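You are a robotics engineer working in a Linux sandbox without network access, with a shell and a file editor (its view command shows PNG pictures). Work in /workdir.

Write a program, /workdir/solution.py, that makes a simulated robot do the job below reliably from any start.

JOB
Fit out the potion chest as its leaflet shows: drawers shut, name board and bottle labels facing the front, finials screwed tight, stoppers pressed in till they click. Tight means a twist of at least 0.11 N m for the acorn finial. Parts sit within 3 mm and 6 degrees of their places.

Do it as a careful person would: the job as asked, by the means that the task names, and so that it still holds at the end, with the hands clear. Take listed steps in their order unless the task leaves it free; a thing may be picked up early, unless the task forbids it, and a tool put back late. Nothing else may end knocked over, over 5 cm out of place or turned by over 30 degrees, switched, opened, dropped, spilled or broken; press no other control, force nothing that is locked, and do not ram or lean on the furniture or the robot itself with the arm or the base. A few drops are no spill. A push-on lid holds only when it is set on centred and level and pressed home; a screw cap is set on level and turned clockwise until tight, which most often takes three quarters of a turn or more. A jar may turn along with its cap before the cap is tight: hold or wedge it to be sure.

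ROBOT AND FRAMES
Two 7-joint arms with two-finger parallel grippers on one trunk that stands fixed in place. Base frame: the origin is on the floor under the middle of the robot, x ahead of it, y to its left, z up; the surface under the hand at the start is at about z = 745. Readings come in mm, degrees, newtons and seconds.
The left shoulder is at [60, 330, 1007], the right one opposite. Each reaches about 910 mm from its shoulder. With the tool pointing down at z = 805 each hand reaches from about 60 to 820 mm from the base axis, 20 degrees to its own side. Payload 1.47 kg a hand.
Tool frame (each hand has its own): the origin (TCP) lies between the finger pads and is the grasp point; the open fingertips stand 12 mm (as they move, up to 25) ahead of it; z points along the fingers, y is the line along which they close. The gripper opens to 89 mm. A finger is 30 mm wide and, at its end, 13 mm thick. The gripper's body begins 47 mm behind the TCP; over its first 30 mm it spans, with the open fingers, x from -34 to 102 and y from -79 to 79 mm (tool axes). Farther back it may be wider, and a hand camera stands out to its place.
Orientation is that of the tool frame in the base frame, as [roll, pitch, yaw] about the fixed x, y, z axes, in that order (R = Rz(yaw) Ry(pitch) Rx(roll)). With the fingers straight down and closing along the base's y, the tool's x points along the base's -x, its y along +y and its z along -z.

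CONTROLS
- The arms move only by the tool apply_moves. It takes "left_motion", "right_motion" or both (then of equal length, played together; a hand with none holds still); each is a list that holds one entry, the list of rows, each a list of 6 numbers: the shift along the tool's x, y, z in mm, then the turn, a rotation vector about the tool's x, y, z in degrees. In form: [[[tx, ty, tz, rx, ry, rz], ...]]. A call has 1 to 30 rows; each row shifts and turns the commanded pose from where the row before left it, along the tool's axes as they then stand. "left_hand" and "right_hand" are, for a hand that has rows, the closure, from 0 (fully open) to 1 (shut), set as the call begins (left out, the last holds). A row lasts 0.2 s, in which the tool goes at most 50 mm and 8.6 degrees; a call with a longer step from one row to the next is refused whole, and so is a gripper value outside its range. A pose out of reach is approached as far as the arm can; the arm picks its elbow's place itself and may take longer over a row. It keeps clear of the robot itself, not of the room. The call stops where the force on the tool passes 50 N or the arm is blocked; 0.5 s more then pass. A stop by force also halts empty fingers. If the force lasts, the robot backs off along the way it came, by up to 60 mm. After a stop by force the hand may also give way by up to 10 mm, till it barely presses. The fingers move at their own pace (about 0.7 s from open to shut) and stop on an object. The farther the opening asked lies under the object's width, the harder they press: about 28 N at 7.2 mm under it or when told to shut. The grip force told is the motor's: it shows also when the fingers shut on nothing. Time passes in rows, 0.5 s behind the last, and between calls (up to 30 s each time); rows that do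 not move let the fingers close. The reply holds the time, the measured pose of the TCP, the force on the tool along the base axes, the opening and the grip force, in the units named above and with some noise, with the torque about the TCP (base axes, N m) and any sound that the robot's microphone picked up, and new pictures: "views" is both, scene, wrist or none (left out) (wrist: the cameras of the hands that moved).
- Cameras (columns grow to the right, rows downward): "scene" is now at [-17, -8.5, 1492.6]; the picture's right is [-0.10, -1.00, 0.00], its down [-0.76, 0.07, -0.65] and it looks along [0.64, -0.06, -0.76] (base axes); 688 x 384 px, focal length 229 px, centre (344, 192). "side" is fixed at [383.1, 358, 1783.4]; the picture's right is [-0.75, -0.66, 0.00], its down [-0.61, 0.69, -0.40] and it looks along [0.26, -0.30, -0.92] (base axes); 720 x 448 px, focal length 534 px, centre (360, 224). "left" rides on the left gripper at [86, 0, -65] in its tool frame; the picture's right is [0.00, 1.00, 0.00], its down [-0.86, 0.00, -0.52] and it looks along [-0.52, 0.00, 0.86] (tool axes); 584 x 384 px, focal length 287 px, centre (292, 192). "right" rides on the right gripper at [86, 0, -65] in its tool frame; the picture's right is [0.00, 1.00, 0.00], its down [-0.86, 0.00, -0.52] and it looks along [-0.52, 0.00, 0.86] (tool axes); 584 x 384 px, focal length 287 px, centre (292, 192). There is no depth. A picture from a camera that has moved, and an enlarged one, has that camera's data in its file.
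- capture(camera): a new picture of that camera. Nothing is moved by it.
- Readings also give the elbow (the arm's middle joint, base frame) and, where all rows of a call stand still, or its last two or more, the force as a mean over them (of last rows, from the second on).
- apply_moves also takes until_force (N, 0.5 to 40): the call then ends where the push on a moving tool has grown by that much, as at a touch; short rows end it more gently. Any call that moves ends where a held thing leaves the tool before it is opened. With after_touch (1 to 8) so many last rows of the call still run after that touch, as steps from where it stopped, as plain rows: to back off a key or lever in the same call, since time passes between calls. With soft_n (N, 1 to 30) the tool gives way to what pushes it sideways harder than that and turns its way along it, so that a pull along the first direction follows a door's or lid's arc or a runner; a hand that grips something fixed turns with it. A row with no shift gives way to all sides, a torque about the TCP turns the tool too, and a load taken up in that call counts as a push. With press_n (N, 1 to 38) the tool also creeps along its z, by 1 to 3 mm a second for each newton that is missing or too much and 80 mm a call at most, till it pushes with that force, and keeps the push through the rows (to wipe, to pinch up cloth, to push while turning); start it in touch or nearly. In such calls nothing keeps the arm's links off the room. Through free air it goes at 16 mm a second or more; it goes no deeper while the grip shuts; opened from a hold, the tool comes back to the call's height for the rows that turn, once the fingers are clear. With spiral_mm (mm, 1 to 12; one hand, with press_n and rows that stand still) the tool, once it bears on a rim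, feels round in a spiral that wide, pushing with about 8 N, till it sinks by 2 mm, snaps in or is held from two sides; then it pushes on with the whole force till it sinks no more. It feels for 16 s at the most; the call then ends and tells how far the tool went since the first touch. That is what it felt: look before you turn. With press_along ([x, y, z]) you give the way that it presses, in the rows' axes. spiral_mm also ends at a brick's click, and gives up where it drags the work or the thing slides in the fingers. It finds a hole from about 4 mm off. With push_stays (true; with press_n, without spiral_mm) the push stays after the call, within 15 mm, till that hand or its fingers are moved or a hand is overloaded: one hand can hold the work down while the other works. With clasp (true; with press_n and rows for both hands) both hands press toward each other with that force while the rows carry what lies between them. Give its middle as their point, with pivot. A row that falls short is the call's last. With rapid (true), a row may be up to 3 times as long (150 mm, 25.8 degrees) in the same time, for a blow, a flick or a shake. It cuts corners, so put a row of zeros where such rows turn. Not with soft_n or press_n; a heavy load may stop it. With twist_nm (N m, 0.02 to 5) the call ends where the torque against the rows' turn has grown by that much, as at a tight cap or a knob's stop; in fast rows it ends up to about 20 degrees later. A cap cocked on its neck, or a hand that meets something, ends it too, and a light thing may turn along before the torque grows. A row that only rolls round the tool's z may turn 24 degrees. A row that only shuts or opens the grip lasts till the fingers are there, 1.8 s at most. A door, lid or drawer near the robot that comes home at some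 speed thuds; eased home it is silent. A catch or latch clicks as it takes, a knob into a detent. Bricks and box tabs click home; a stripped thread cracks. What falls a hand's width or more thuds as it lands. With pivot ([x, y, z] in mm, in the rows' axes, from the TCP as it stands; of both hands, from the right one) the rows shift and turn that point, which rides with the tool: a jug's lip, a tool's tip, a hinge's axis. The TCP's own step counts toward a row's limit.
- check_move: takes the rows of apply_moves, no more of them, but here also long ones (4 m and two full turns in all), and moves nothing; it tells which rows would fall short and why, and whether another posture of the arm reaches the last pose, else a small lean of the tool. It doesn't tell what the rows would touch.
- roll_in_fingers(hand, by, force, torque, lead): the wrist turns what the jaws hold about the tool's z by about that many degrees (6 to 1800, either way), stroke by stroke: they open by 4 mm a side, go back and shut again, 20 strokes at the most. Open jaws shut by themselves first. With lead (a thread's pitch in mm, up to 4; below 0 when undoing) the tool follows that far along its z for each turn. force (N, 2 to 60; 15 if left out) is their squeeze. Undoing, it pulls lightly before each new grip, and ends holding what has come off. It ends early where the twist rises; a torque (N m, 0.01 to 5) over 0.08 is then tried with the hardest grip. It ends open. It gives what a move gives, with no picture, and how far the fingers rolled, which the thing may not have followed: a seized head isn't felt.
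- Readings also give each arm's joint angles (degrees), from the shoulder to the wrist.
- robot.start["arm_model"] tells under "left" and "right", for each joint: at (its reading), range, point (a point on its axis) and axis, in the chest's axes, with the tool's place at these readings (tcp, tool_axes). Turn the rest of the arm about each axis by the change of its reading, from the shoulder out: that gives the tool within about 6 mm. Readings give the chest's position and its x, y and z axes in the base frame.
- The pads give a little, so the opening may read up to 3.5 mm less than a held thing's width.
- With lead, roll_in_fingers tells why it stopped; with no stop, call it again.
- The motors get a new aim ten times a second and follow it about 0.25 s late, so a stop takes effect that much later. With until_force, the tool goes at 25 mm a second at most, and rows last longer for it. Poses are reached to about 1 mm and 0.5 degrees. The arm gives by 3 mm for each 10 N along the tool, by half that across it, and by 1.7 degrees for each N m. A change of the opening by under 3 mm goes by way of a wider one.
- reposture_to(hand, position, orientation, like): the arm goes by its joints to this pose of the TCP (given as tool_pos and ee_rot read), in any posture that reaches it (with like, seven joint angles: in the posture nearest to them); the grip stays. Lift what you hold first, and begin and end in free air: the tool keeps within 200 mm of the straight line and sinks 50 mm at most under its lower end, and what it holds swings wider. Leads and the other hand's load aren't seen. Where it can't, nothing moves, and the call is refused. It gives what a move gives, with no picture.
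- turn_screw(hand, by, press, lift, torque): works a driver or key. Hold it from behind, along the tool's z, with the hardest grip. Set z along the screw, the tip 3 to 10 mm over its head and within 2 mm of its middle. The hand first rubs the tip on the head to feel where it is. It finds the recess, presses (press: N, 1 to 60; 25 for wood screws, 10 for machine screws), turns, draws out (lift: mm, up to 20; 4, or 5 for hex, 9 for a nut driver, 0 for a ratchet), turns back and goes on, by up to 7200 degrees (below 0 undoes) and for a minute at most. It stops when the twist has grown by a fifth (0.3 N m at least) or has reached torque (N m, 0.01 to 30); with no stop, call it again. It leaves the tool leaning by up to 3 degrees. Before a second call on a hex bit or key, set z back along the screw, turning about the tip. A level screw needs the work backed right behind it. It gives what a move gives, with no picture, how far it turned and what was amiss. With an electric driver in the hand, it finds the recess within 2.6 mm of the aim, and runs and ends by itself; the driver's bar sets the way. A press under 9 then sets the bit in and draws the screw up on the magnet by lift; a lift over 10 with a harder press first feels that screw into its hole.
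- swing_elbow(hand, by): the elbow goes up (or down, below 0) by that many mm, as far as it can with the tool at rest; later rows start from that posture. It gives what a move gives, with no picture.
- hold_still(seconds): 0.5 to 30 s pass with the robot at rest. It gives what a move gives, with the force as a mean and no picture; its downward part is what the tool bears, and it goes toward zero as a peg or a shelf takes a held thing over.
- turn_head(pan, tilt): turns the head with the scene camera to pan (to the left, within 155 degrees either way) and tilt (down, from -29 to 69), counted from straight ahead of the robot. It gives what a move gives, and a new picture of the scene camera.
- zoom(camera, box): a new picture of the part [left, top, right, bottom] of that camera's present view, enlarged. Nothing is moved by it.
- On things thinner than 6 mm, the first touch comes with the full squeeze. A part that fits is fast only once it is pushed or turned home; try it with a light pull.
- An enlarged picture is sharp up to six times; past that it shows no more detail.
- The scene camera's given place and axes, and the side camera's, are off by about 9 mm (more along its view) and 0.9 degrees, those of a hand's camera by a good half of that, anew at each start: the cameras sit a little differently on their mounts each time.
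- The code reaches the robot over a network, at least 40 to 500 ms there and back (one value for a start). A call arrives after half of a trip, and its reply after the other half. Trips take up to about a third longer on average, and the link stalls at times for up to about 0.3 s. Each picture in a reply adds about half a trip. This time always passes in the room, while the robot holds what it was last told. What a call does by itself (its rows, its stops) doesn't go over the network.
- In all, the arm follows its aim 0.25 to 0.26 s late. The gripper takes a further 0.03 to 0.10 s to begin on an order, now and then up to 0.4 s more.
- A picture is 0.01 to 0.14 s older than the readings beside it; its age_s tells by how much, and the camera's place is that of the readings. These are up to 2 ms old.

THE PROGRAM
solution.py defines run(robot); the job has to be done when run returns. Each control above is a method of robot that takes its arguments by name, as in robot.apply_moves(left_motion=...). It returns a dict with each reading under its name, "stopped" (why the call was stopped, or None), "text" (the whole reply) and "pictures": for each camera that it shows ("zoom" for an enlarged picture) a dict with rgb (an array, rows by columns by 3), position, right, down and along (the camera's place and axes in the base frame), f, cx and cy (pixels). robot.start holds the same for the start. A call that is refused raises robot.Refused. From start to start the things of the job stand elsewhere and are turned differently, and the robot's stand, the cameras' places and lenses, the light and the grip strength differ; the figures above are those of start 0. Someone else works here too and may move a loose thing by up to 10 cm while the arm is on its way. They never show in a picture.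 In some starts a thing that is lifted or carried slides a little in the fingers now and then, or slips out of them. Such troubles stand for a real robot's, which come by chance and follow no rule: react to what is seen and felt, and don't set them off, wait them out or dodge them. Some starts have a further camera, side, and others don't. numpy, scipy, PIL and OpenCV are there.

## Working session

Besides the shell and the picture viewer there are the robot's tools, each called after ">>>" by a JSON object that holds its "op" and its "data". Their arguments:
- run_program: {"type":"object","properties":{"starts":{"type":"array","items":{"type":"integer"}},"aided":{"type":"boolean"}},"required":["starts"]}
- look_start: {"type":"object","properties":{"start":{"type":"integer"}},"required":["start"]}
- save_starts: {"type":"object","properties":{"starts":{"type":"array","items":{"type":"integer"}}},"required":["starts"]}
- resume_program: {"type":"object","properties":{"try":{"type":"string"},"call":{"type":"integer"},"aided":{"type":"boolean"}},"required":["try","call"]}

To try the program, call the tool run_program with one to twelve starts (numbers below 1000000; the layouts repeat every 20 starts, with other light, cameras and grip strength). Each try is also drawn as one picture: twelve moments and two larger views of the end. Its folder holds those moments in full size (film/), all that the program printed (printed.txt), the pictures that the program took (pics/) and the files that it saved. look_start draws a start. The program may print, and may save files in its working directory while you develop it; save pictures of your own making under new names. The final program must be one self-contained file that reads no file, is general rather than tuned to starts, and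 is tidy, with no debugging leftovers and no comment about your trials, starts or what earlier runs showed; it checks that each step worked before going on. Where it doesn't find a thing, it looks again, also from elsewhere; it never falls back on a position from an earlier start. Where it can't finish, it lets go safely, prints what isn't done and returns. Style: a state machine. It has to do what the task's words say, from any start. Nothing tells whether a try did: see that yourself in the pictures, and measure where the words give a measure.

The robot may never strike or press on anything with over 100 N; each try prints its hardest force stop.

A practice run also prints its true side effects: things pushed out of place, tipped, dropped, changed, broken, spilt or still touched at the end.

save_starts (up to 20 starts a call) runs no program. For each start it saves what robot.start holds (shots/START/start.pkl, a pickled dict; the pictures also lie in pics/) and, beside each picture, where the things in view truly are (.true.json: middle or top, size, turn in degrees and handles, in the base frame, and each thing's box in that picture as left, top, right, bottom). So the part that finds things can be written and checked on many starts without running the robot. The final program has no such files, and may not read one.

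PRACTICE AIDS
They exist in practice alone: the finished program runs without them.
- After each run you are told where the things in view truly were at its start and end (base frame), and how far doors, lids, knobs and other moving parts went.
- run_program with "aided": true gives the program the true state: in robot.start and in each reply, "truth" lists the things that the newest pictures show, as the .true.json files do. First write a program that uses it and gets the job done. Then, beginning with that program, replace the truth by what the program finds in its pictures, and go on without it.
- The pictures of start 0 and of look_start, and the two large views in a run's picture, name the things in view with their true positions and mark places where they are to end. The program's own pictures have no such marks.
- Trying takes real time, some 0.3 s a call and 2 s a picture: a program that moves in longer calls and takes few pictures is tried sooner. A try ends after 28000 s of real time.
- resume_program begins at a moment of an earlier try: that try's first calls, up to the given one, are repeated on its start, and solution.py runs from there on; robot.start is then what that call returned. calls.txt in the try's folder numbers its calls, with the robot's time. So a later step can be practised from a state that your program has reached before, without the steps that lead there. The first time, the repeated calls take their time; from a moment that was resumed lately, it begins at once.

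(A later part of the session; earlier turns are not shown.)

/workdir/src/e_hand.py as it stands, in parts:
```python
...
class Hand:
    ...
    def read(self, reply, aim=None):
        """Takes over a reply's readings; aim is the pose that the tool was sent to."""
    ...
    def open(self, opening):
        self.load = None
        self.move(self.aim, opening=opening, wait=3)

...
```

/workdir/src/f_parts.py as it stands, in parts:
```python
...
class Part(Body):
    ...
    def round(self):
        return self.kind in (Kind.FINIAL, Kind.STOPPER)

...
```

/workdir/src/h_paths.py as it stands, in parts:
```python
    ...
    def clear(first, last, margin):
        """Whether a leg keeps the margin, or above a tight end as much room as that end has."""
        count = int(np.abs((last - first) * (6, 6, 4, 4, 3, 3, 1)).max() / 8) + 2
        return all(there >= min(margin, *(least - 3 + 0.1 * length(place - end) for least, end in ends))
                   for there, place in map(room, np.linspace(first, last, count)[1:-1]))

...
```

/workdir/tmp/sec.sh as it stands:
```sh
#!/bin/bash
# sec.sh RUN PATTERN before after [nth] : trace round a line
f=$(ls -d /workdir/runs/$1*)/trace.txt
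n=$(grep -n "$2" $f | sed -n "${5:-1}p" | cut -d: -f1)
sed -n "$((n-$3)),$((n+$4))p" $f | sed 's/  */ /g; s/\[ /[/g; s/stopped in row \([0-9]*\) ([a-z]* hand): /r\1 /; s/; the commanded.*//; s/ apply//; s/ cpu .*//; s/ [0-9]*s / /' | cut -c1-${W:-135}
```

```bash
cd /workdir/tmp; cat pic.py; python pic.py 039_start153 524 527 530 534 536 574; W=190 ./sec.sh 039_start153 "== CHECK call 571" 0 60 | cut -c1-150
```

```text
"pic.py RUN call call ... -> tmp/pic.png"
from replay import *
R=Replay(sys.argv[1]); ims=[]
for c in sys.argv[2:]:
    r=R.log[int(c)-1][2]; p=list(r['pictures'].values())[0]; im=np.ascontiguousarray(p['rgb'][...,::-1]); im=cv2.resize(im,(584,384))
    cv2.putText(im,c,(5,20),0,0.7,(0,0,255),2); ims.append(im)
while len(ims)%2: ims.append(ims[0]*0)
cv2.imwrite('/workdir/tmp/pic.png',np.vstack([np.hstack(ims[i:i+2]) for i in range(0,len(ims),2)]))
== CHECK call 571 red bottle's stopper right
572 r [563.9 -315.1 942.2] F [0.2 -0.1 -0.1] w 88.8 J7 -160.3 
573 repos r [528.3 -303.7 983. ] F [-0.2 0.9 -0.8] w 88.8 J7 -151.1 
574 capture right 
 fit chest 1.29 [-0.02 -0.41 0.09] [0.16 0. 0.08] @ [576.22 -240.23 854.69] -88.6
 fit chest 1.29 [-0.02 -0.41 0.09] [0.15 0. 0.09] @ [576.22 -240.23 854.69] -88.6
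 fit red bottle's stopper 0.74 [0.11 -0.03 1.24] [0. 0.01 0.18] @ [563.69 -315.68 893.39] -88.4
 fit red bottle's stopper 0.70 [0.12 -0.03 1.68] [0.17 0.26 -0.05] @ [563.69 -315.73 893.42] -108.6
== CHOOSE call 574 red bottle's stopper right
== INSPECT call 574 red bottle's stopper right
575 r [528.7 -303.9 982.8] F [0.5 -0.1 -0.4] w 88.8 J7 -151.1 
576 repos r [500.4 -183.4 989.5] F [-0.1 -0.3 -0.1] w 88.8 J7 -149.5 
577 capture right 
 fit chest 1.24 [0.11 0.32 0.15] [0.23 -0.12 -0.18] @ [576.81 -240.32 854.75] -88.7
 fit chest 1.24 [0.11 0.32 0.15] [0.23 -0.12 -0.19] @ [576.82 -240.32 854.75] -88.7
 fit pink drawer 1.58 [-0.18 -0.31 -0.08] [0.01 -0. -0.11] @ [566.22 -174.24 789.79] -88.9
 fit pink drawer 1.45 [-0.07 0.03 -0.05] [0.02 0.01 -0.01] @ [566.37 -174.14 789.45] -88.7
 fit cream drawer 1.75 [-0.07 -0.36 -0.04] [-0.14 -0.02 0.06] @ [567.62 -240.59 789.97] -88.7
 fit cream drawer 1.66 [-0.07 0.22 -0.02] [-0.14 -0.01 0.09] @ [567.82 -240.73 789.57] -88.8
 fit name board 1.70 [0.01 0.55 -0.11] [0.44 -0.03 -0.14] @ [614.84 -239.33 931.6 ] -88.9
 fit name board 1.72 [-0.13 0.22 -0.1 ] [0.21 0.28 0.38] @ [614.61 -239.35 931.72] -88.6
 fit left finial 1.40 [0.01 0.28 1.1 ] [-0.03 0. -0.21] @ [612.36 -141.8 961.3 ] -88.9
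 fit left finial 1.40 [0.09 0.24 0.76] [-1.18 0.65 -0.45] @ [612.53 -141.82 961.26] -88.9
 fit purple bottle 1.47 [-0.19 -0.17 0.56] [0.07 -0.16 0.08] @ [560.63 -165.47 853.6 ] -88.7
 fit purple bottle 1.48 [-0.41 -0.36 0.08] [0.25 -0.55 -0.6 ] @ [561.02 -165.47 853.17] -88.9
 fit teal bottle 1.39 [0.18 -0.04 -0.05] [0.17 -0.19 -1.7 ] @ [561.87 -215.82 853.09] -90.4
 fit teal bottle 1.43 [-0.14 0.02 0.63] [1.03 -0.61 0.22] @ [561.55 -215.6 853.84] -89.0
 fit purple bottle's stopper 1.52 [-0.1 -0.01 0.46] [-0.01 0.02 0.32] @ [560.7 -165.48 892.49] -88.4
 fit purple bottle's stopper 1.49 [-0.11 -0.02 0.17] [-0.25 0.38 0.72] @ [560.72 -165.51 892.4 ] -88.4
 fit teal bottle's stopper 1.62 [0.06 -0.02 0.09] [0.01 0.02 -0.74] @ [561.8 -215.62 892.23] -89.5
 fit teal bottle's stopper 1.61 [-0.07 0.02 -0.06] [0.12 0.19 -1.79] @ [561.86 -215.62 892.19] -90.2
578 r [500.9 -183.6 989.4] F [-0.1 0.3 0.7] w 88.8 J7 -149.6 
579 repos r [505.9 -270.2 989.4] F [0.2 -0.1 -0.7] w 88.8 J7 -148.6 
580 capture right 
 fit chest 1.25 [-0.49 -0.55 -0.03] [0.18 -0.08 0.03] @ [576.67 -240.05 854.56] -88.7
 fit chest 1.25 [-0.49 -0.56 -0.03] [0.19 -0.08 0.03] @ [576.67 -240.05 854.56] -88.7
 fit cream drawer 1.94 [-0.06 -0.33 -0.07] [-0.06 -0.01 0.19] @ [567.45 -240.28 789.76] -88.5
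 fit cream drawer 1.94 [-0.01 0.05 -0.06] [-0.04 -0. 0.16] @ [567.47 -240.26 789.73] -88.5
 fit blue drawer 1.86 [-0.24 -0.06 -0.12] [-0.06 -0.02 -0.03] @ [569.2 -306.33 789.8 ] -88.7
 fit blue drawer 1.86 [-0.03 0.31 -0.05] [-0.06 -0. -0.12] @ [569.26 -306.3 789.63] -88.7
 fit name board 1.57 [-0.11 0.28 0.05] [0.55 0. 0. ] @ [614.48 -238.99 931.53] -88.7
 fit name board 1.57 [-0.19 -0.23 0.12] [0.48 -0.11 -0.03] @ [614.52 -238.92 931.49] -88.9
 fit right finial 1.53 [0.29 0.22 1.04] [-0.01 0.02 -0.7 ] @ [616.57 -336.83 961.36] -89.4
 fit right finial 1.53 [0.5 0.09 0.58] [-0.37 0.38 -1.52] @ [616.86 -336.91 961.2 ] -89.5
 fit orange bottle 1.39 [-0.49 0.14 0.51] [0.05 0.1 -0.63] @ [562.99 -264.88 853.57] -89.3
 fit orange bottle 1.39 [-0.83 0.08 -0.13] [0.33 -0. 0.07] @ [563.4 -264.9 853.07] -89.2
 fit red bottle 1.39 [0.09 0.13 0.94] [0.02 -0.27 1.21] @ [564.12 -315.45 854.07] -87.5
 fit red bottle 1.37 [0.05 0.04 1.14] [0.54 -0.89 0.48] @ [564.05 -315.5 854.36] -88.0
 fit orange bottle's stopper 1.55 [-0.35 0.09 0.58] [-0.01 -0.02 0.43] @ [562.89 -264.97 892.63] -88.3
 fit orange bottle's stopper 1.53 [0.01 0. 0.02] [-0.03 -0.11 0.84] @ [562.94 -264.98 892.59] -87.9
 fit red bottle's stopper 0.65 [0.02 0.06 1.44] [-0.03 -0.02 -0.05] @ [563.99 -315.33 893.56] -88.8
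 fit red bottle's stopper 0.66 [0. 0.04 0.23] [-0.98 -0.69 0.71] @ [563.94 -315.42 893.59] -87.8
== FINISH call 580 red bottle's stopper right
581 repos r [330.3 -489.4 1097.3] F [-0.5 0.2 -0.3] w 88.8 J7 -130.4 
```

```bash
cd /workdir; cat src/g_scene.py src/f_parts.py
```

```text
# --------------------------------------------------------------------- scene

TABLE_GUESS = 745.0
# Scores of a fit: enough for a thing that is expected there, for one that is sought, and to seek no further.
PRESENT, LIKELY, SURE = 0.4, 0.7, 1.1


def gap(frame, boxes, points, most=40.0):
    """The least distance from boxes, given in a frame, to any of the points."""
    local = frame[:3, :3].T @ (points - frame[:3, 3]).T
    low, high = boxes[:, ::2, None], boxes[:, 1::2, None]
    near = local[:, ((local > low.min(0) - most) & (local < high.max(0) + most)).all(0)]
    return np.sqrt((np.maximum(np.maximum(low - near, near - high), 0) ** 2).sum(1).min(initial=most ** 2))


def lowest(frame, boxes):
    """The height of the lowest corner of boxes that are given in a frame."""
    heights = boxes.reshape(-1, 3, 2) * frame[2, :3, None]
    return frame[2, 3] + heights.min(2).sum(1).min()


def bounds(shape):
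    return np.c_[shape.low, shape.high].reshape(1, 6)


class Scene:
    """What is known about the project board and the things on it."""

    def __init__(self):
        self.board = Body(board_shape(), pose((0, 0, TABLE_GUESS + BOARD_THICKNESS)))
        self.rack, self.stand, self.leaflet = fixture_shapes()
        self.chest, self.parts = chest_part(), kit_parts()

    @property
    def level(self):
        return self.board.where[2, 3]

    @property
    def disturbed(self):
        """Whether the work has begun, so that things may have fallen over or rolled away."""
        return any(part.tries for part in self.parts)

    def things(self, *but):
        """The loose things whose places are known."""
        return [part for part in [self.chest] + self.parts if part.seen and part not in but]

    def missing(self):
        return [part for part in [self.chest] + self.parts if not part.seen]

    def fittings(self):
        """The parts that the chest bears."""
        return [part for part in self.parts if part.in_chest is not None]

    def around(self, part):
        """The bodies that may hide a part."""
        riders = self.fittings() if not self.chest.seen else []
        return self.things(part, *riders) + [Body(shape, self.board.where) for shape in (self.rack, self.stand)]

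    def obstacles(self, *but):
        """Points on all that is in the way; a chest that has left its place may be anywhere near it."""
        clouds = [apply(self.board.where, shape.cloud) for shape in (self.rack, self.stand, self.leaflet)]
        clouds.append(apply(self.board.where, self.board.shape.edges[:, 0]))
        if not self.chest.seen and self.chest.where is not None:
            roof = list(product(range(-210, 211, 15), range(-150, 151, 15), [STUD_TOP + 25]))
            clouds.append(apply(self.chest.where, roof))
        return np.vstack(clouds + [apply(part.where, part.shape.cloud) for part in self.things(*but)])

    def on_board(self, point, margin=0.0):
        return (np.abs(apply(inverse(self.board.where), point)[:2]) < BOARD_HALF + margin).all()

    def in_bounds(self, point):
        """Whether a part may be at a point: on the board, or on the table beside it but not under the leaflet."""
        u, v, _ = apply(inverse(self.board.where), point)
        return (self.on_board(point, 160 if self.disturbed else 20) and v > -BOARD_HALF[1] - 50
                and not (u < self.leaflet.high[0] and v > self.leaflet.low[1]))

    def ground(self, point):
        return self.level - BOARD_THICKNESS * (not self.on_board(point, 10))

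    def resting(self, part, where):
        """The nearest pose in which the part stands or lies on the board or the table, or a stopper in its rack."""
        ground = self.ground(apply(where, part.shape.middle))
        if tilt_of(where) > 45:
            back = lying(where[:3, 3], np.degrees(np.arctan2(-where[0, 2], where[1, 2])))
            where = spun(back, part.period * round(yaw_of(inverse(back) @ where) / part.period))
        else:
            where = upright(where[:3, 3], yaw_of(where))
            if part.kind is Kind.STOPPER and gap(self.board.where, bounds(self.rack), where[None, :3, 3]) < 8:
                ground += RACK_FLOOR
        return raised(where, ground - apply(where, part.shape.corners)[:, 2].min())

    def place(self, part, where):
        """Notes where a thing is; what the chest bears goes along with the chest."""
        part.where, part.seen = where, True
        if part.in_chest is not None:
            part.in_chest = inverse(self.chest.where) @ where
        if part is self.chest:
            for fitting in self.fittings():
                fitting.where = where @ fitting.in_chest

    def set_level(self, level):
        rise = level - self.level
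        for body in [self.board] + self.things():
            body.where = raised(body.where, rise)

    def find_board(self, views):
        """Fits the project board, with its front towards the robot, to the views."""
        shape, best = self.board.shape, (0.3, 0, None)
        for view in views:
            for _, point in patches(shape, view, self.level, ()):
                guess = pose(point)
                for reach in (200, 100, 50):
                    poses = [upright(guess[:3, 3], yaw) for yaw in range(-150, -29, 4)]
                    result = judge(shape, poses, views, (), reach)
                    guess = result[2]
                best = best_of([best, result])
        if best[2] is None:
            return False
        board = Body(shape, raised(best[2], self.level - best[2][2, 3]))
        for reach in (40, 15):
            share = refine([board], views, reach=reach)[0]
        self.board = board if share > 0.1 else self.board
        return share > 0.1

    def fit(self, part, where, views, reach, slack=RESTING, axes=np.eye(4), turns=True):
        """Fits a part to the views from a rough pose; gives how well it then agrees with them, and its pose."""
        body, others = Body(part.shape, where), self.around(part)
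        views = [view for view in views if view.takes_in(part.shape, where)]
        if not views:
            return 0.0, where
        refine([body], views, others, slack, axes, reach, passes=3)
        angles = range(0, 360, part.period) if turns else [0]
        agreement, _, where = judge(part.shape, [spun(body.where, angle) for angle in angles], views, others, 0)
        # On a round bottle only the label tells the turn, and the label's printed border may pass for its edge.
        angles = (0, -10, 10) if part.period < 30 and tilt_of(where) < 45 else [0]
        bodies = [Body(part.shape, spun(where, angle)) for angle in angles]
        share, body = best_of((refine([body], views, others, slack, axes, 2.5, passes=3)[0], body) for body in bodies)
        return agreement + share, body.where

    def fit_either(self, part, view, firm, loose, axes, turns=False, margin=0.1):
        """Fits a part from two starts, each a pose, a reach and a slack; the loose one has to win by a margin."""
        firm, loose = (self.fit(part, where, [view], reach, slack, axes, turns)
                       for where, reach, slack in (firm, loose))
        apart = np.abs(apply(loose[1], part.shape.corners) - apply(firm[1], part.shape.corners)).max()
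        return loose if apart > 2.5 and loose[0] > firm[0] + margin else firm

    def find(self, part, views):
        """Seeks a part in the views, standing or fallen over; gives the best score and its pose."""
        if part is self.chest:
            fitted = [(colour, apply(rider.in_chest, points)) for rider in self.fittings()
                      for colour, points in rider.shape.pieces if colour != "gold"]
            part = replace(part, shape=Shape(part.shape.pieces + fitted, part.shape.spacing))
        yaws = [0] if part.round else range(0, 360 if part.kind is Kind.NAME_BOARD else part.period, 12)
        best = self.seek(part, views, upright, yaws)
        if best[0] < SURE + 0.25 and self.disturbed and part.waist:
            fallen = self.seek(part, views, lying, range(0, 360, 15))
            best = fallen if fallen[0] > best[0] + 0.1 else best
        return best

    def seek(self, part, views, attitude, yaws):
        """Seeks a part in one attitude, anywhere on or beside the board."""
        others, shape = self.around(part), part.shape
        height = apply(self.resting(part, attitude(self.board.middle)), shape.middle)[2]
        leads = [(abs(np.log(size / 1.2)) - np.log(view.scale(point)), point, view) for view in views
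                 for size, point in patches(shape, view, height, others) if self.in_bounds(point)]
        best, tried = (0.0, None), []
        for _, point, view in sorted(leads, key=lambda lead: lead[0]):
            if best[0] > SURE or len(tried) == 8:
                break
            if sum(length(point - earlier) < 0.7 * shape.radius for earlier in tried) > 1:
                continue
            tried.append(point)
            for reach in (0.8, 0.2):
                poses = [self.resting(part, attitude(point, yaw) @ pose(-shape.middle)) for yaw in yaws]
                agreement, _, where = judge(shape, poses, [view], others, reach * shape.radius)
                point = apply(where, shape.middle)
            if agreement > 0.15 and self.vacant(part, where):
                best = best_of([best, self.fit(part, where, views, 2 + shape.radius / 8)])
        return best

    def vacant(self, part, where):
        """Whether a part may be at a pose: within bounds, not inside another thing, and in a holder only upright."""
        middle = apply(where, part.shape.middle)
        holders = np.vstack([bounds(self.rack), bounds(self.stand)])
        return (self.in_bounds(middle) and all(length(middle - other.middle) > 15 for other in self.things(part))
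                and (tilt_of(where) < 45 or gap(self.board.where, holders, middle[None]) > 6))

    def in_sight(self, part, view):
        """How well a part's colours agree with a view where it is believed to be, and the share of it in sight."""
        return judge(part.shape, [part.where], [view], self.around(part), 6)[:2]

    def bare(self, point, view):
        """Whether a view shows no edges of anything unknown on the board round a point."""
        pixels = view.project(point + np.array(list(product(range(-36, 37, 3), range(-36, 37, 3), [0]))))
        in_sight = view.shows(pixels) & np.isinf(view.hidden_behind(view.rays(pixels), self.around(None)))
        columns, rows = np.clip(pixels, 0, view.size - 1).astype(int).T
        shades = np.where(in_sight[:, None], np.log(view.image[rows, columns] + 5), np.nan).reshape(25, 25, 3)
        return sum((np.abs(np.diff(shades, axis=axis)).max(2) > 0.25).sum() for axis in (0, 1)) < 25

    def update(self, part, views, turns=True, least=LIKELY):
        """Corrects the pose of a thing that lies on the board, or seeks it anew; gives whether it is in the views."""
        part.seen |= part is self.chest and part.where is not None      # it has most likely stayed where it was
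        best = self.fit(part, self.resting(part, part.where), views, 5, turns=turns) if part.seen else (0.0, None)
        if best[0] < SURE:
            part.seen = False
            best = best_of([best, self.find(part, views)])
        if best[0] > least:
            self.place(part, self.resting(part, best[1]))
        return part.seen

    def calibrate(self, eye, views):
        """Finds how a camera sits on its hand from views of the things from all sides."""
        for reach in (18, 6, 2):
            things = [part for part in self.things() if part.kind is not Kind.STOPPER]
            refine(things, views, reach=reach, eye=eye, passes=5 if reach > 10 else 3)
            if reach == 6:
                for board_reach in (20, 6):
                    refine([self.board], views, self.things(), reach=board_reach)
                for part in [self.chest] + self.parts:
                    if not part.seen or max(self.in_sight(part, view)[1] for view in views) > 0.8:
                        self.update(part, views)


# --------------------------------------------------------------------- parts

LEANS = (0, 18, -18, 34, -34)


class Kind(Enum):
    CHEST = auto()
    DRAWER = auto()
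    NAME_BOARD = auto()
    FINIAL = auto()
    BOTTLE = auto()
    STOPPER = auto()


@dataclass(eq=False)
class Grasp:
    """A way to hold a part: the tool's pose in the part's axes, and the width between the pads."""
    tool: np.ndarray
    width: float
    rough: bool = False     # whether the part may turn as the fingers shut

    @property
    def lean(self):
        return 180 - tilt_of(self.tool)


@dataclass(eq=False, kw_only=True)
class Part(Body):
    """A loose thing and its part in the job."""
    name: str
    kind: Kind
    grasps: list                    # the best first
    spares: list = ()               # grasps for taking it out of a tight place
    period: int = 360               # its outline, without label or knob, repeats after this turn
    seat: np.ndarray = None         # its place, in the chest's axes
    way: tuple = (0, 0, 1)          # the direction from the seat out of the chest
    entry: float = 0.0              # how far out along the way it first meets the chest
    short: float = 0.0              # how far out along the way the hand that brings it stops
    waist: float = None             # the height at which it is pinched to stand it up again
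    host: Body = None               # the part that it sits in
    seen: bool = False
    in_chest: np.ndarray = None     # its pose in the chest's axes, while the chest bears it
    pressed: bool = False           # whether it has been pressed hard, without a click
    done: bool = False
    tries: int = 0

    @property
    def round(self):
        return self.kind in (Kind.FINIAL, Kind.STOPPER)

    @property
    def fallen(self):
        return tilt_of(self.where) > 45

    @property
    def seated(self):
        """Whether it is all the way in, and straight; sideways its seat holds it."""
        off = apply(self.in_chest, self.shape.middle) - apply(self.seat, self.shape.middle)
        angle = tilt_of(self.in_chest) if self.round else length(rotation_of(self.in_chest))
        return abs(off @ self.way) < (1.8 if self.host else 2.7) and length(off) < 4 and angle < 4.5

    @property
    def seats(self):
        """The poses in which it may be seated; a stopper's keep the hand's camera in front of the name board."""
        angles = (0, 10, -10, 20, 30, -30, -20, 60, -60)
        return [spun(self.seat, angle) for angle in angles] if self.host else self.spins(self.seat)

    def spins(self, where):
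        """The poses that cannot be told from this one."""
        return [spun(where, angle) for angle in (range(0, 360, 30) if self.round and tilt_of(where) < 45 else [0])]

    def spin_towards(self, where):
        """Takes, of the poses with the same outline, the one nearest to this."""
        spins = (spun(self.where, angle) for angle in range(0, 360, self.period))
        self.where = min(spins, key=lambda spin: length(difference(spin, where)[1]))

    def rightings(self):
        """Grasps of the part on its side, from above, by which a hand that leans far over can stand it up."""
        down = unit(-self.where[2, :3] * (1, 1, 0))
        depth, width = (self.shape.corners @ down).max(), np.ptp(self.shape.corners @ np.cross(down, UP))
        yaw, grasps = np.degrees(np.arctan2(down[1], down[0])), []
        for lean in (80, 70, 90, 60) if self.kind is Kind.STOPPER else (60, 50, 70, 90):
            bite = (depth - 1.5 - FINGER_HALF * np.cos(np.radians(lean))) / np.sin(np.radians(lean))
            for turn, side in ((0, -1), (180, 1)):
                grasps += pinches(self.waist * UP, width, min(bite, 10), [yaw + turn], [side * lean])
        return grasps

    def scoops(self):
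        """Rough grasps of the part on its side, also end to end, to take it out of a tight place."""
        corners, grasps = apply(self.where, self.shape.corners) - self.middle, []
        heading = np.degrees(np.arctan2(self.where[1, 2], self.where[0, 2]))
        stances = [(lean, lean / 5) for lean in LEANS] + [(0, 7), (0, -7)]
        for turns in ((0, 180, 90, -90), (30, -30, 150, -150, 60, -60, 120, -120) if self.round else ()):
            for (lean, shift), turn in product(stances, turns):
                tool, angle = pointing_down(self.middle, heading + turn, lean), np.radians(abs(lean))
                width = np.ptp(corners @ tool[:3, 1])
                bite = (-corners[:, 2].min() - 2 - (FINGER_HALF - abs(shift)) * np.sin(angle)) / np.cos(angle)
                back = pose((-shift, 0, bite - fingertip_reach(width)))
                grasps.append(Grasp(inverse(self.where) @ tool @ back, width, rough=True))
        return grasps

    def out(self, seat, distance):
        """The pose at a distance out from a seat, along the part's way."""
        return seat @ pose(distance * np.array(self.way))

    def stops(self, seat):
        """Where the part waits with the chest in its hand's view, where it is lined up, and where its hand stops."""
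        lookout = raised(self.out(seat, self.entry + 10), 85 if self.kind is Kind.DRAWER else 15)
        return [lookout, self.out(seat, self.entry + 4), self.out(seat, self.short)]


def pinches(point, width, bite, yaws, leans=(0,)):
    """Grasps of a point of a part, with the fingertips reaching past it by bite."""
    back = pose((0, 0, bite - fingertip_reach(width)))
    return [Grasp(pointing_down(point, yaw, lean) @ back, width) for lean in leans for yaw in yaws]


def leaning_pinches(height, width, bite, yaws):
    """Grasps of a point on a part's axis by a hand that leans and shifts away from what is near."""
    return [Grasp(grasp.tool @ pose((shift, 0, 0)), width) for shift, lean in product((0, 7, -7), LEANS)
            for grasp in pinches(height * UP, width, bite, yaws, [lean])]


def chest_part():
    grasps = [grasp for lean in (0, 15, -15, 50, -50) for yaws, width in (((0, 180), 17.9), ((-90, 90), 21.0))
              for x in (POST_X, -POST_X)
              for grasp in pinches((x, POST_Y, 146 - abs(lean) / 3), width, 10, yaws, [lean])]
    return Part(chest_shape(), name="chest", kind=Kind.CHEST, grasps=grasps)


def kit_parts():
    """The parts in the order in which the leaflet fits them."""
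    drawers = [Part(drawer_shape(colour), name=f"{colour} drawer", kind=Kind.DRAWER, period=180,
                    grasps=pinches((0, -30, 25), 55.7, 10.5, [-90]) + pinches((0, -29, 25), 55.7, 10.5, [90], [-15]),
                    spares=pinches((0, -40, 33), 5.6, 10, (0, 180)) + pinches((0, 39.3, 33), 7, 10, (0, 180)),
                    seat=pose((bay * BAY_PITCH, BAY_BACK - DRAWER_HALF[1], BAY_FLOOR + 0.4)),
                    way=(0, -1, 0), entry=BAY_BACK - BAY_FRONT, short=38)
               for bay, colour in enumerate(("pink", "cream", "blue"), -1)]
    name_board = Part(name_board_shape(), name="name board", kind=Kind.NAME_BOARD, period=180,
                      grasps=[grasp for lean in (0, 15, -15)
                              for x, z in ((0, 43), (30, 41), (-30, 41), (50, 38), (-50, 38))
                              for grasp in pinches((x, 0, z), 4.9, 10, (0, 180), [lean])],
                      seat=pose((0, POST_Y, SLOT_FLOOR)), entry=POST_TOP - SLOT_FLOOR)
    finials = [Part(finial_shape(), name=f"{name} finial", kind=Kind.FINIAL,
                    grasps=pinches((0, 0, 11), 25.5, 4.5, [-90]),
                    spares=leaning_pinches(13, 25.5, 4, [-90]) + leaning_pinches(19, 24.5, 2.5, [-90]),
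                    seat=pose((x, POST_Y, POST_TOP)), entry=STUD_TOP - POST_TOP, short=7, waist=17)
               for name, x in (("left", -STUD_X), ("right", STUD_X))]
    bottles = [Part(bottle_shape(colour), name=f"{colour} bottle", kind=Kind.BOTTLE, period=period,
                    grasps=pinches((0, 0, 66), 19.6, 10, (-90, -80, -100, -70, -110), (0, 12)),
                    spares=leaning_pinches(66, 19.6, 4, range(0, 360, 30)),
                    seat=pose((x, SOCKET_Y, SOCKET_FLOOR)), entry=CHEST_TOP - SOCKET_FLOOR, waist=38)
               for (colour, (_, _, x)), period in zip(BOTTLES.items(), (90, 15, 60, 180))]
    stoppers = [Part(stopper_shape(), name=f"{bottle.name}'s stopper", kind=Kind.STOPPER, host=bottle,
                     grasps=pinches((0, 0, 18), 21, 5, [-90]),
                     spares=leaning_pinches(18, 21, 4, [-90]) + leaning_pinches(18, 20.5, 1, [-90]),
                     seat=raised(bottle.seat, BOTTLE_HEIGHT - PLUG_LENGTH), entry=PLUG_LENGTH, waist=18)
                for bottle in bottles]
    return drawers + [name_board] + finials + bottles + stoppers
```

View /workdir/tmp/pic.png

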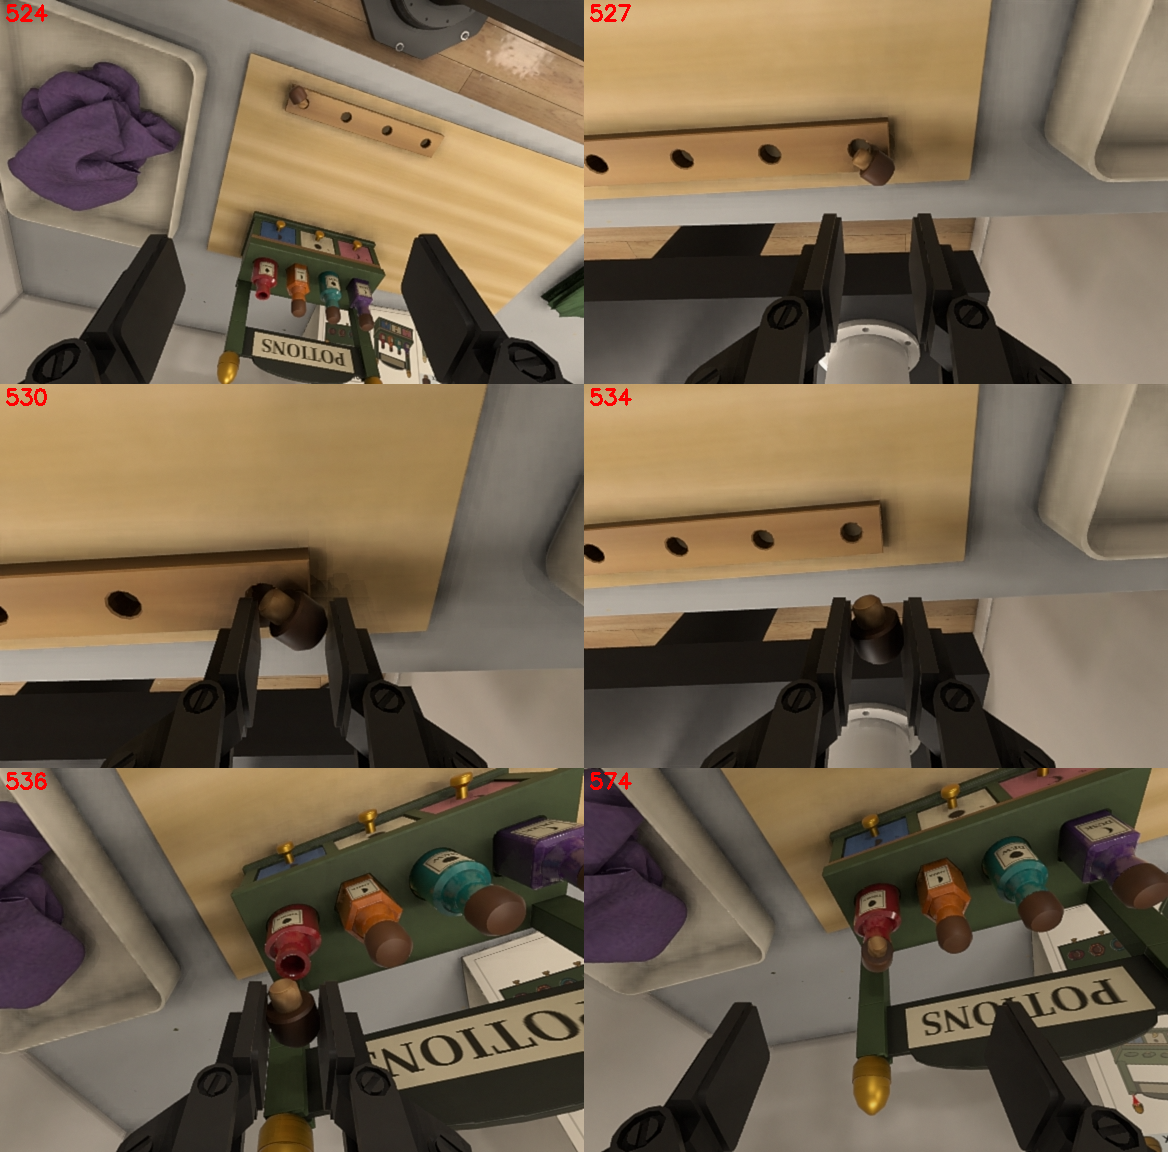

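```bash
cd /workdir/tmp; cat > sc.py <<'E'
import glob,re,collections,sys
import numpy as np
S=collections.defaultdict(list)
for d in sorted(glob.glob('/workdir/runs/03[3-9]_*')):
    try: L=open(d+'/trace.txt').read().split('\n')
    except: continue
    st=None;last={}
    def flush():
        for k,v in last.items(): S[(st,k[1])].append((max(v),d[-12:],k[0]))
        last.clear()
    n=0
    for l in L:
        if l.startswith('=='):
            flush(); st=l.split()[1]; part=' '.join(l.split()[4:-3])
        elif re.match(r'\d+ ',l): n=int(l.split()[0])
        m=re.match(r'\s+fit (.*?) (-?\d\.\d\d) ',l)
        if m and (m.group(1)==part or st=='INSPECT'):
            last.setdefault((n,m.group(1).split()[-1]),[]).append(float(m.group(2)))
for k in sorted(S):
    if k[0] in('CHECK','INSPECT','LIFT','ALIGN','GRASP','APPROACH','SET_DOWN'):
        v=sorted(S[k]); a=np.array([x[0] for x in v])
        print(k,len(v),np.percentile(a,[5,25,50]).round(2),' '.join(f'{x[0]}:{x[1][:3]}/{x[1][-3:]}/{x[2]}' for x in v[:6]))
E
python sc.py; cat replay.py; cat ../src/c_models.py | sed -n 1,122p | grep -n -i -A12 "rack\|def stopper_shape" | head -70
```

```text
('ALIGN', 'board') 86 [1.41 1.47 1.52] 1.39:037/121/190 1.39:039/153/188 1.4:036/101/196 1.4:038/131/193 1.41:033/106/209 1.41:037/129/197
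('ALIGN', 'bottle') 300 [1.2  1.3  1.36] 0.84:039/167/464 0.84:039/167/467 0.87:039/167/476 1.08:039/160/426 1.12:038/144/517 1.14:033/100/398
('ALIGN', 'drawer') 294 [-0.07  1.21  1.34] -0.11:033/111/184 -0.11:033/111/202 -0.11:033/111/217 -0.1:033/111/109 -0.1:033/111/181 -0.1:033/111/199
('ALIGN', 'finial') 161 [1.13 1.2  1.25] 1.01:036/101/383 1.08:037/124/341 1.09:038/148/262 1.09:039/167/370 1.11:038/131/322 1.12:036/101/290
('ALIGN', 'stopper') 256 [0.56 0.95 1.08] 0.29:038/144/625 0.38:038/144/672 0.38:038/145/593 0.4:038/144/661 0.42:033/119/461 0.42:038/144/702
('APPROACH', 'board') 44 [1.35 1.54 1.67] -0.2:033/110/212 1.32:039/151/165 1.34:033/100/170 1.43:036/104/186 1.44:036/101/177 1.44:037/123/180
('APPROACH', 'bottle') 221 [1.08 1.25 1.33] 0.67:038/143/564 0.77:038/143/571 0.93:038/144/448 0.96:039/151/343 0.97:036/103/456 1.01:039/151/308
('APPROACH', 'chest') 25 [1.11 1.19 1.3 ] 1.07:039/150/162 1.11:036/120/191 1.12:033/112/60 1.14:039/159/59 1.15:033/119/96 1.16:033/110/160
('APPROACH', 'drawer') 160 [1.16 1.35 1.45] 1.08:039/150/97 1.1:033/118/110 1.11:038/148/116 1.12:033/106/100 1.13:033/106/64 1.15:036/104/107
('APPROACH', 'finial') 175 [1.14 1.41 1.45] -1.0:036/101/427 -0.96:036/101/478 -0.9:036/101/491 -0.89:036/101/452 -0.87:036/101/439 -0.84:036/101/465
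('APPROACH', 'stopper') 146 [1.34 1.5  1.56] 1.02:039/153/527 1.15:039/166/408 1.29:038/136/620 1.31:033/102/434 1.31:039/167/567 1.32:038/148/540
('CHECK', 'board') 43 [1.48 1.6  1.63] 1.39:037/129/211 1.47:039/150/220 1.48:039/160/204 1.5:033/100/200 1.56:033/115/214 1.57:038/131/207
('CHECK', 'bottle') 136 [1.28 1.35 1.38] 1.13:037/121/563 1.2:039/160/438 1.21:039/160/405 1.25:038/143/617 1.25:038/148/537 1.26:037/121/458
('CHECK', 'drawer') 130 [1.15 1.27 1.36] 1.08:033/109/90 1.09:037/129/140 1.1:036/101/89 1.12:038/144/107 1.13:036/105/146 1.14:038/143/92
('CHECK', 'finial') 75 [1.39 1.45 1.5 ] 1.35:033/106/284 1.37:039/154/243 1.38:038/145/352 1.38:039/159/254 1.4:036/104/372 1.4:038/136/358
('CHECK', 'stopper') 123 [1.36 1.49 1.54] 0.74:039/153/574 1.24:038/144/758 1.28:033/112/519 1.32:038/133/620 1.34:038/131/641 1.36:033/106/474
('GRASP', 'board') 43 [1.14 1.48 1.62] 0.86:038/145/194 1.0:037/124/179 1.14:036/101/180 1.14:039/166/199 1.2:039/155/203 1.24:033/106/195
('GRASP', 'bottle') 176 [1.01 1.25 1.36] 0.74:038/143/574 0.78:038/149/459 0.92:033/115/360 0.97:038/131/448 0.98:037/121/392 0.98:039/155/371
('GRASP', 'chest') 25 [1.13 1.3  1.38] 1.09:039/150/165 1.1:033/100/161 1.24:033/110/163 1.24:036/120/194 1.25:039/159/62 1.26:033/119/99
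('GRASP', 'drawer') 160 [1.02 1.22 1.37] -0.96:036/104/99 -0.77:039/153/97 -0.34:036/120/60 0.67:033/107/99 0.76:036/105/104 0.85:039/167/101
('GRASP', 'finial') 180 [0.   1.08 1.44] -0.19:036/101/402 -0.13:038/131/214 -0.11:036/120/418 -0.05:037/124/357 -0.01:037/125/242 0.0:037/121/280
('GRASP', 'stopper') 161 [0.59 0.82 0.94] -0.63:033/119/526 -0.6:033/119/606 -0.56:033/119/657 -0.52:033/119/712 0.0:033/119/472 0.39:039/153/553
('INSPECT', 'board') 58 [1.54 1.6  1.64] 1.5:033/106/509 1.51:038/145/699 1.52:033/106/512 1.54:033/109/561 1.56:039/166/515 1.57:039/153/580
('INSPECT', 'bottle') 58 [1.35 1.39 1.42] 1.28:033/106/509 1.3:039/160/557 1.34:033/118/512 1.35:033/106/512 1.35:033/118/515 1.35:039/155/524
('INSPECT', 'chest') 58 [1.16 1.23 1.27] 1.1:039/166/515 1.13:033/106/509 1.14:039/166/512 1.16:039/158/540 1.18:039/162/489 1.19:039/155/527
('INSPECT', 'drawer') 58 [1.64 1.78 1.86] 1.59:039/160/554 1.63:039/166/512 1.64:039/160/557 1.64:039/162/486 1.69:036/103/641 1.7:038/144/761
('INSPECT', 'finial') 58 [1.44 1.52 1.54] 1.4:039/153/577 1.41:033/106/512 1.44:039/159/484 1.44:039/162/486 1.45:033/100/513 1.45:039/166/512
('INSPECT', 'stopper') 58 [1.55 1.59 1.62] 1.45:033/106/509 1.53:039/150/531 1.54:039/150/528 1.55:039/153/580 1.55:039/162/486 1.56:033/100/516
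('LIFT', 'board') 43 [1.08 1.28 1.47] 0.87:033/109/179 1.06:033/106/198 1.07:039/166/204 1.13:037/124/183 1.18:033/110/232 1.19:033/118/188
('LIFT', 'bottle') 171 [0.92 1.2  1.3 ] 0.6:039/167/458 0.67:038/143/579 0.72:038/148/449 0.76:038/149/465 0.78:038/145/443 0.78:039/153/363
('LIFT', 'drawer') 158 [1.16 1.29 1.42] -0.02:034/111/101 0.16:033/111/101 0.8:039/167/144 0.97:039/150/103 1.09:033/118/118 1.12:036/108/124
('LIFT', 'finial') 136 [0.98 1.19 1.29] 0.83:036/101/380 0.83:036/105/253 0.85:036/101/286 0.93:037/129/307 0.94:038/144/290 0.96:038/143/271
('LIFT', 'stopper') 140 [0.78 0.92 1.01] 0.32:039/153/534 0.62:038/144/743 0.69:038/136/530 0.72:039/152/458 0.73:038/148/547 0.77:038/145/515
('SET_DOWN', 'bottle') 36 [0.62 0.98 1.11] 0.57:039/153/367 0.6:038/148/388 0.63:037/121/506 0.69:038/149/365 0.73:038/143/583 0.78:038/145/448
('SET_DOWN', 'drawer') 39 [0.05 0.1  1.38] 0.04:033/111/124 0.05:033/111/142 0.05:033/111/169 0.05:033/111/178 0.06:033/111/151 0.07:033/111/106
('SET_DOWN', 'finial') 36 [1.04 1.15 1.24] 0.95:036/101/366 0.99:036/105/255 1.06:038/149/287 1.08:038/143/254 1.11:037/125/342 1.11:038/144/226
('SET_DOWN', 'stopper') 3 [0.81 0.84 0.88] 0.8:038/145/517 0.88:038/144/640 0.94:038/144/682
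"replay(run, index or (state,nth)) -> job restored at that state with a robot that replays the log"
from lib import *
exec(compile(open('/workdir/tmp/dev.py').read(),'dev.py','exec'),globals())
LOG=sys.stdout
class Lazy(dict):
    def __getitem__(s,k): return cv2.imread(dict.__getitem__(s,'file'))[...,::-1].copy() if k=='rgb' else dict.__getitem__(s,k)
class Replay:
    Refused=Refused
    def __init__(s,run):
        s.start,s.log=pickle.load(open(glob.glob(f'/workdir/runs/{run}*/log.pkl')[0],'rb'));s.n=0
        s.dir=glob.glob(f'/workdir/runs/{run}*/')[0];s.files={}
        for side in('left','right','scene','zoom'):
            fs=[f for f in sorted(glob.glob(s.dir+f'pics/*_{side}.png'),key=lambda f:int(os.path.basename(f).split('_')[0])) if '/000_' not in f]
            es=[r['pictures'] for _,_,r in s.log if isinstance(r,dict) and side in r.get('pictures',{})]
            for e,f in zip(es[::-1],fs[::-1]):
                if e[side]['rgb'] is None: e[side]=Lazy(e[side],file=f)
        s.states=pickle.load(open(glob.glob(f'/workdir/runs/{run}*/states.pkl')[0],'rb'))
    def __getattr__(s,name):
        def call(**kw):
            if s.n>=len(s.log) or s.log[s.n][0]!=name: raise SystemExit(f'diverged at {s.n+1}: {name} {str(kw)[:200]}')
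            s.n+=1;r=s.log[s.n-1][2]
            if isinstance(r,str): raise Refused(r)
            return r
        return call
def job_at(run,call,name=None):
    R=Replay(run);job=Job(R);n,st,S=[x for x in R.states if x[0]<=call and name in(None,x[1])][-1];R.n=n
    last=[r for _,_,r in R.log[:n] if not isinstance(r,str) and 'left_tool_pos' in r]
    for h in job.hands: h.read(last[-1] if last else R.start)
    restore(job,S);return job,State[st]
def side_of(entry):
    n,kw,r=entry
    if isinstance(r,str): return None
    return kw['camera'] if n=='capture' else ('left' if 'left_motion' in kw else 'right') if kw.get('views') else None
def view_at(job,call):
    R=job.robot;r=R.log[call-1][2];h=[h for h in job.hands if h.side==side_of(R.log[call-1])][0]
    h.read([r for _,_,r in R.log[:call] if not isinstance(r,str) and 'left_tool_pos' in r][-1]);v=h.view(r);v.truth=r.get('truth');return v
6:BOARD_THICKNESS, RACK_FLOOR = 9.0, 2.5
7-BAY_FLOOR, BAY_FRONT, BAY_BACK, BAY_PITCH = 16.4, -45.0, 42.5, 66.25
8-CHEST_TOP, SOCKET_FLOOR, SOCKET_Y = 76.9, 64.0, -13.15
9-POST_X, POST_Y, POST_TOP, SLOT_FLOOR = 95.5, 39.0, 189.5, 148.4
10-STUD_X, STUD_TOP = 97.5, 201.0
11-DRAWER_HALF = np.array([27.85, 42.8])
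12-KNOB_LENGTH, KNOB_HEIGHT = 15.3, 12.5
13-BOTTLE_HEIGHT, PLUG_LENGTH = 70.0, 9.3
14-FINGER_HALF = 15.0
15-
16-# For each bottle: its outline, its label's half width and its socket's x.
17-BOTTLES = {
18-    "purple": (rounded_square(13.43, 2.6), 10.45, -75.0),
--
81:def stopper_shape():
82-    return Shape([("cork", lathe((9.6, PLUG_LENGTH), (10.45, 10.2), (10.4, 13), (9.9, 22.1), (8, 25.1), (3.2, 26.6))),
83-                  ("wood", lathe((4.6, 0), (5.85, 1.8), (5.85, PLUG_LENGTH)))])
84-
85-
86-def board_shape():
87-    x, y = BOARD_HALF
88-    return Shape([("board", box(-x, x, -y, y, -BOARD_THICKNESS, 0))], spacing=6.0)
89-
90-
91-def fixture_shapes():
92:    """In the project board's axes: the stoppers' rack, the name board's stand and the room that the leaflet takes."""
93:    rack = Shape([("wood", box(30, 250, -152, -118, 0, 12))], spacing=2.0)
94-    stand = Shape([("wood", box(-210, -90, 120, 132, 0, 12)), ("wood", box(-210, -90, 138, 150, 0, 12))], spacing=2.0)
95-    leaflet = Shape([("grey", np.vstack([box(-480, 40, 200, 420, -9, 0), box(-480, 40, 290, 330, 0, 260)]))], 6.0)
96:    return rack, stand, leaflet
97-
98-
99-def fingertip_reach(opening):
100-    """How far the fingertips stand ahead of the TCP; the finger links swing on an arc."""
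101-    return np.sqrt(55 ** 2 - (opening / 2 - 9) ** 2) - 30.04
102-
103-
104-def gripper_boxes(opening):
105-    """The gripper as boxes (x0, x1, y0, y1, z0, z1) in the tool's axes, the fingers first."""
106-    inner, tip = opening / 2, fingertip_reach(opening)
107-    one_side = [(-FINGER_HALF, FINGER_HALF, inner, inner + 13, tip - 32, tip),
108-                (-18, 18, inner, inner + 22, tip - 50, tip - 32),
```

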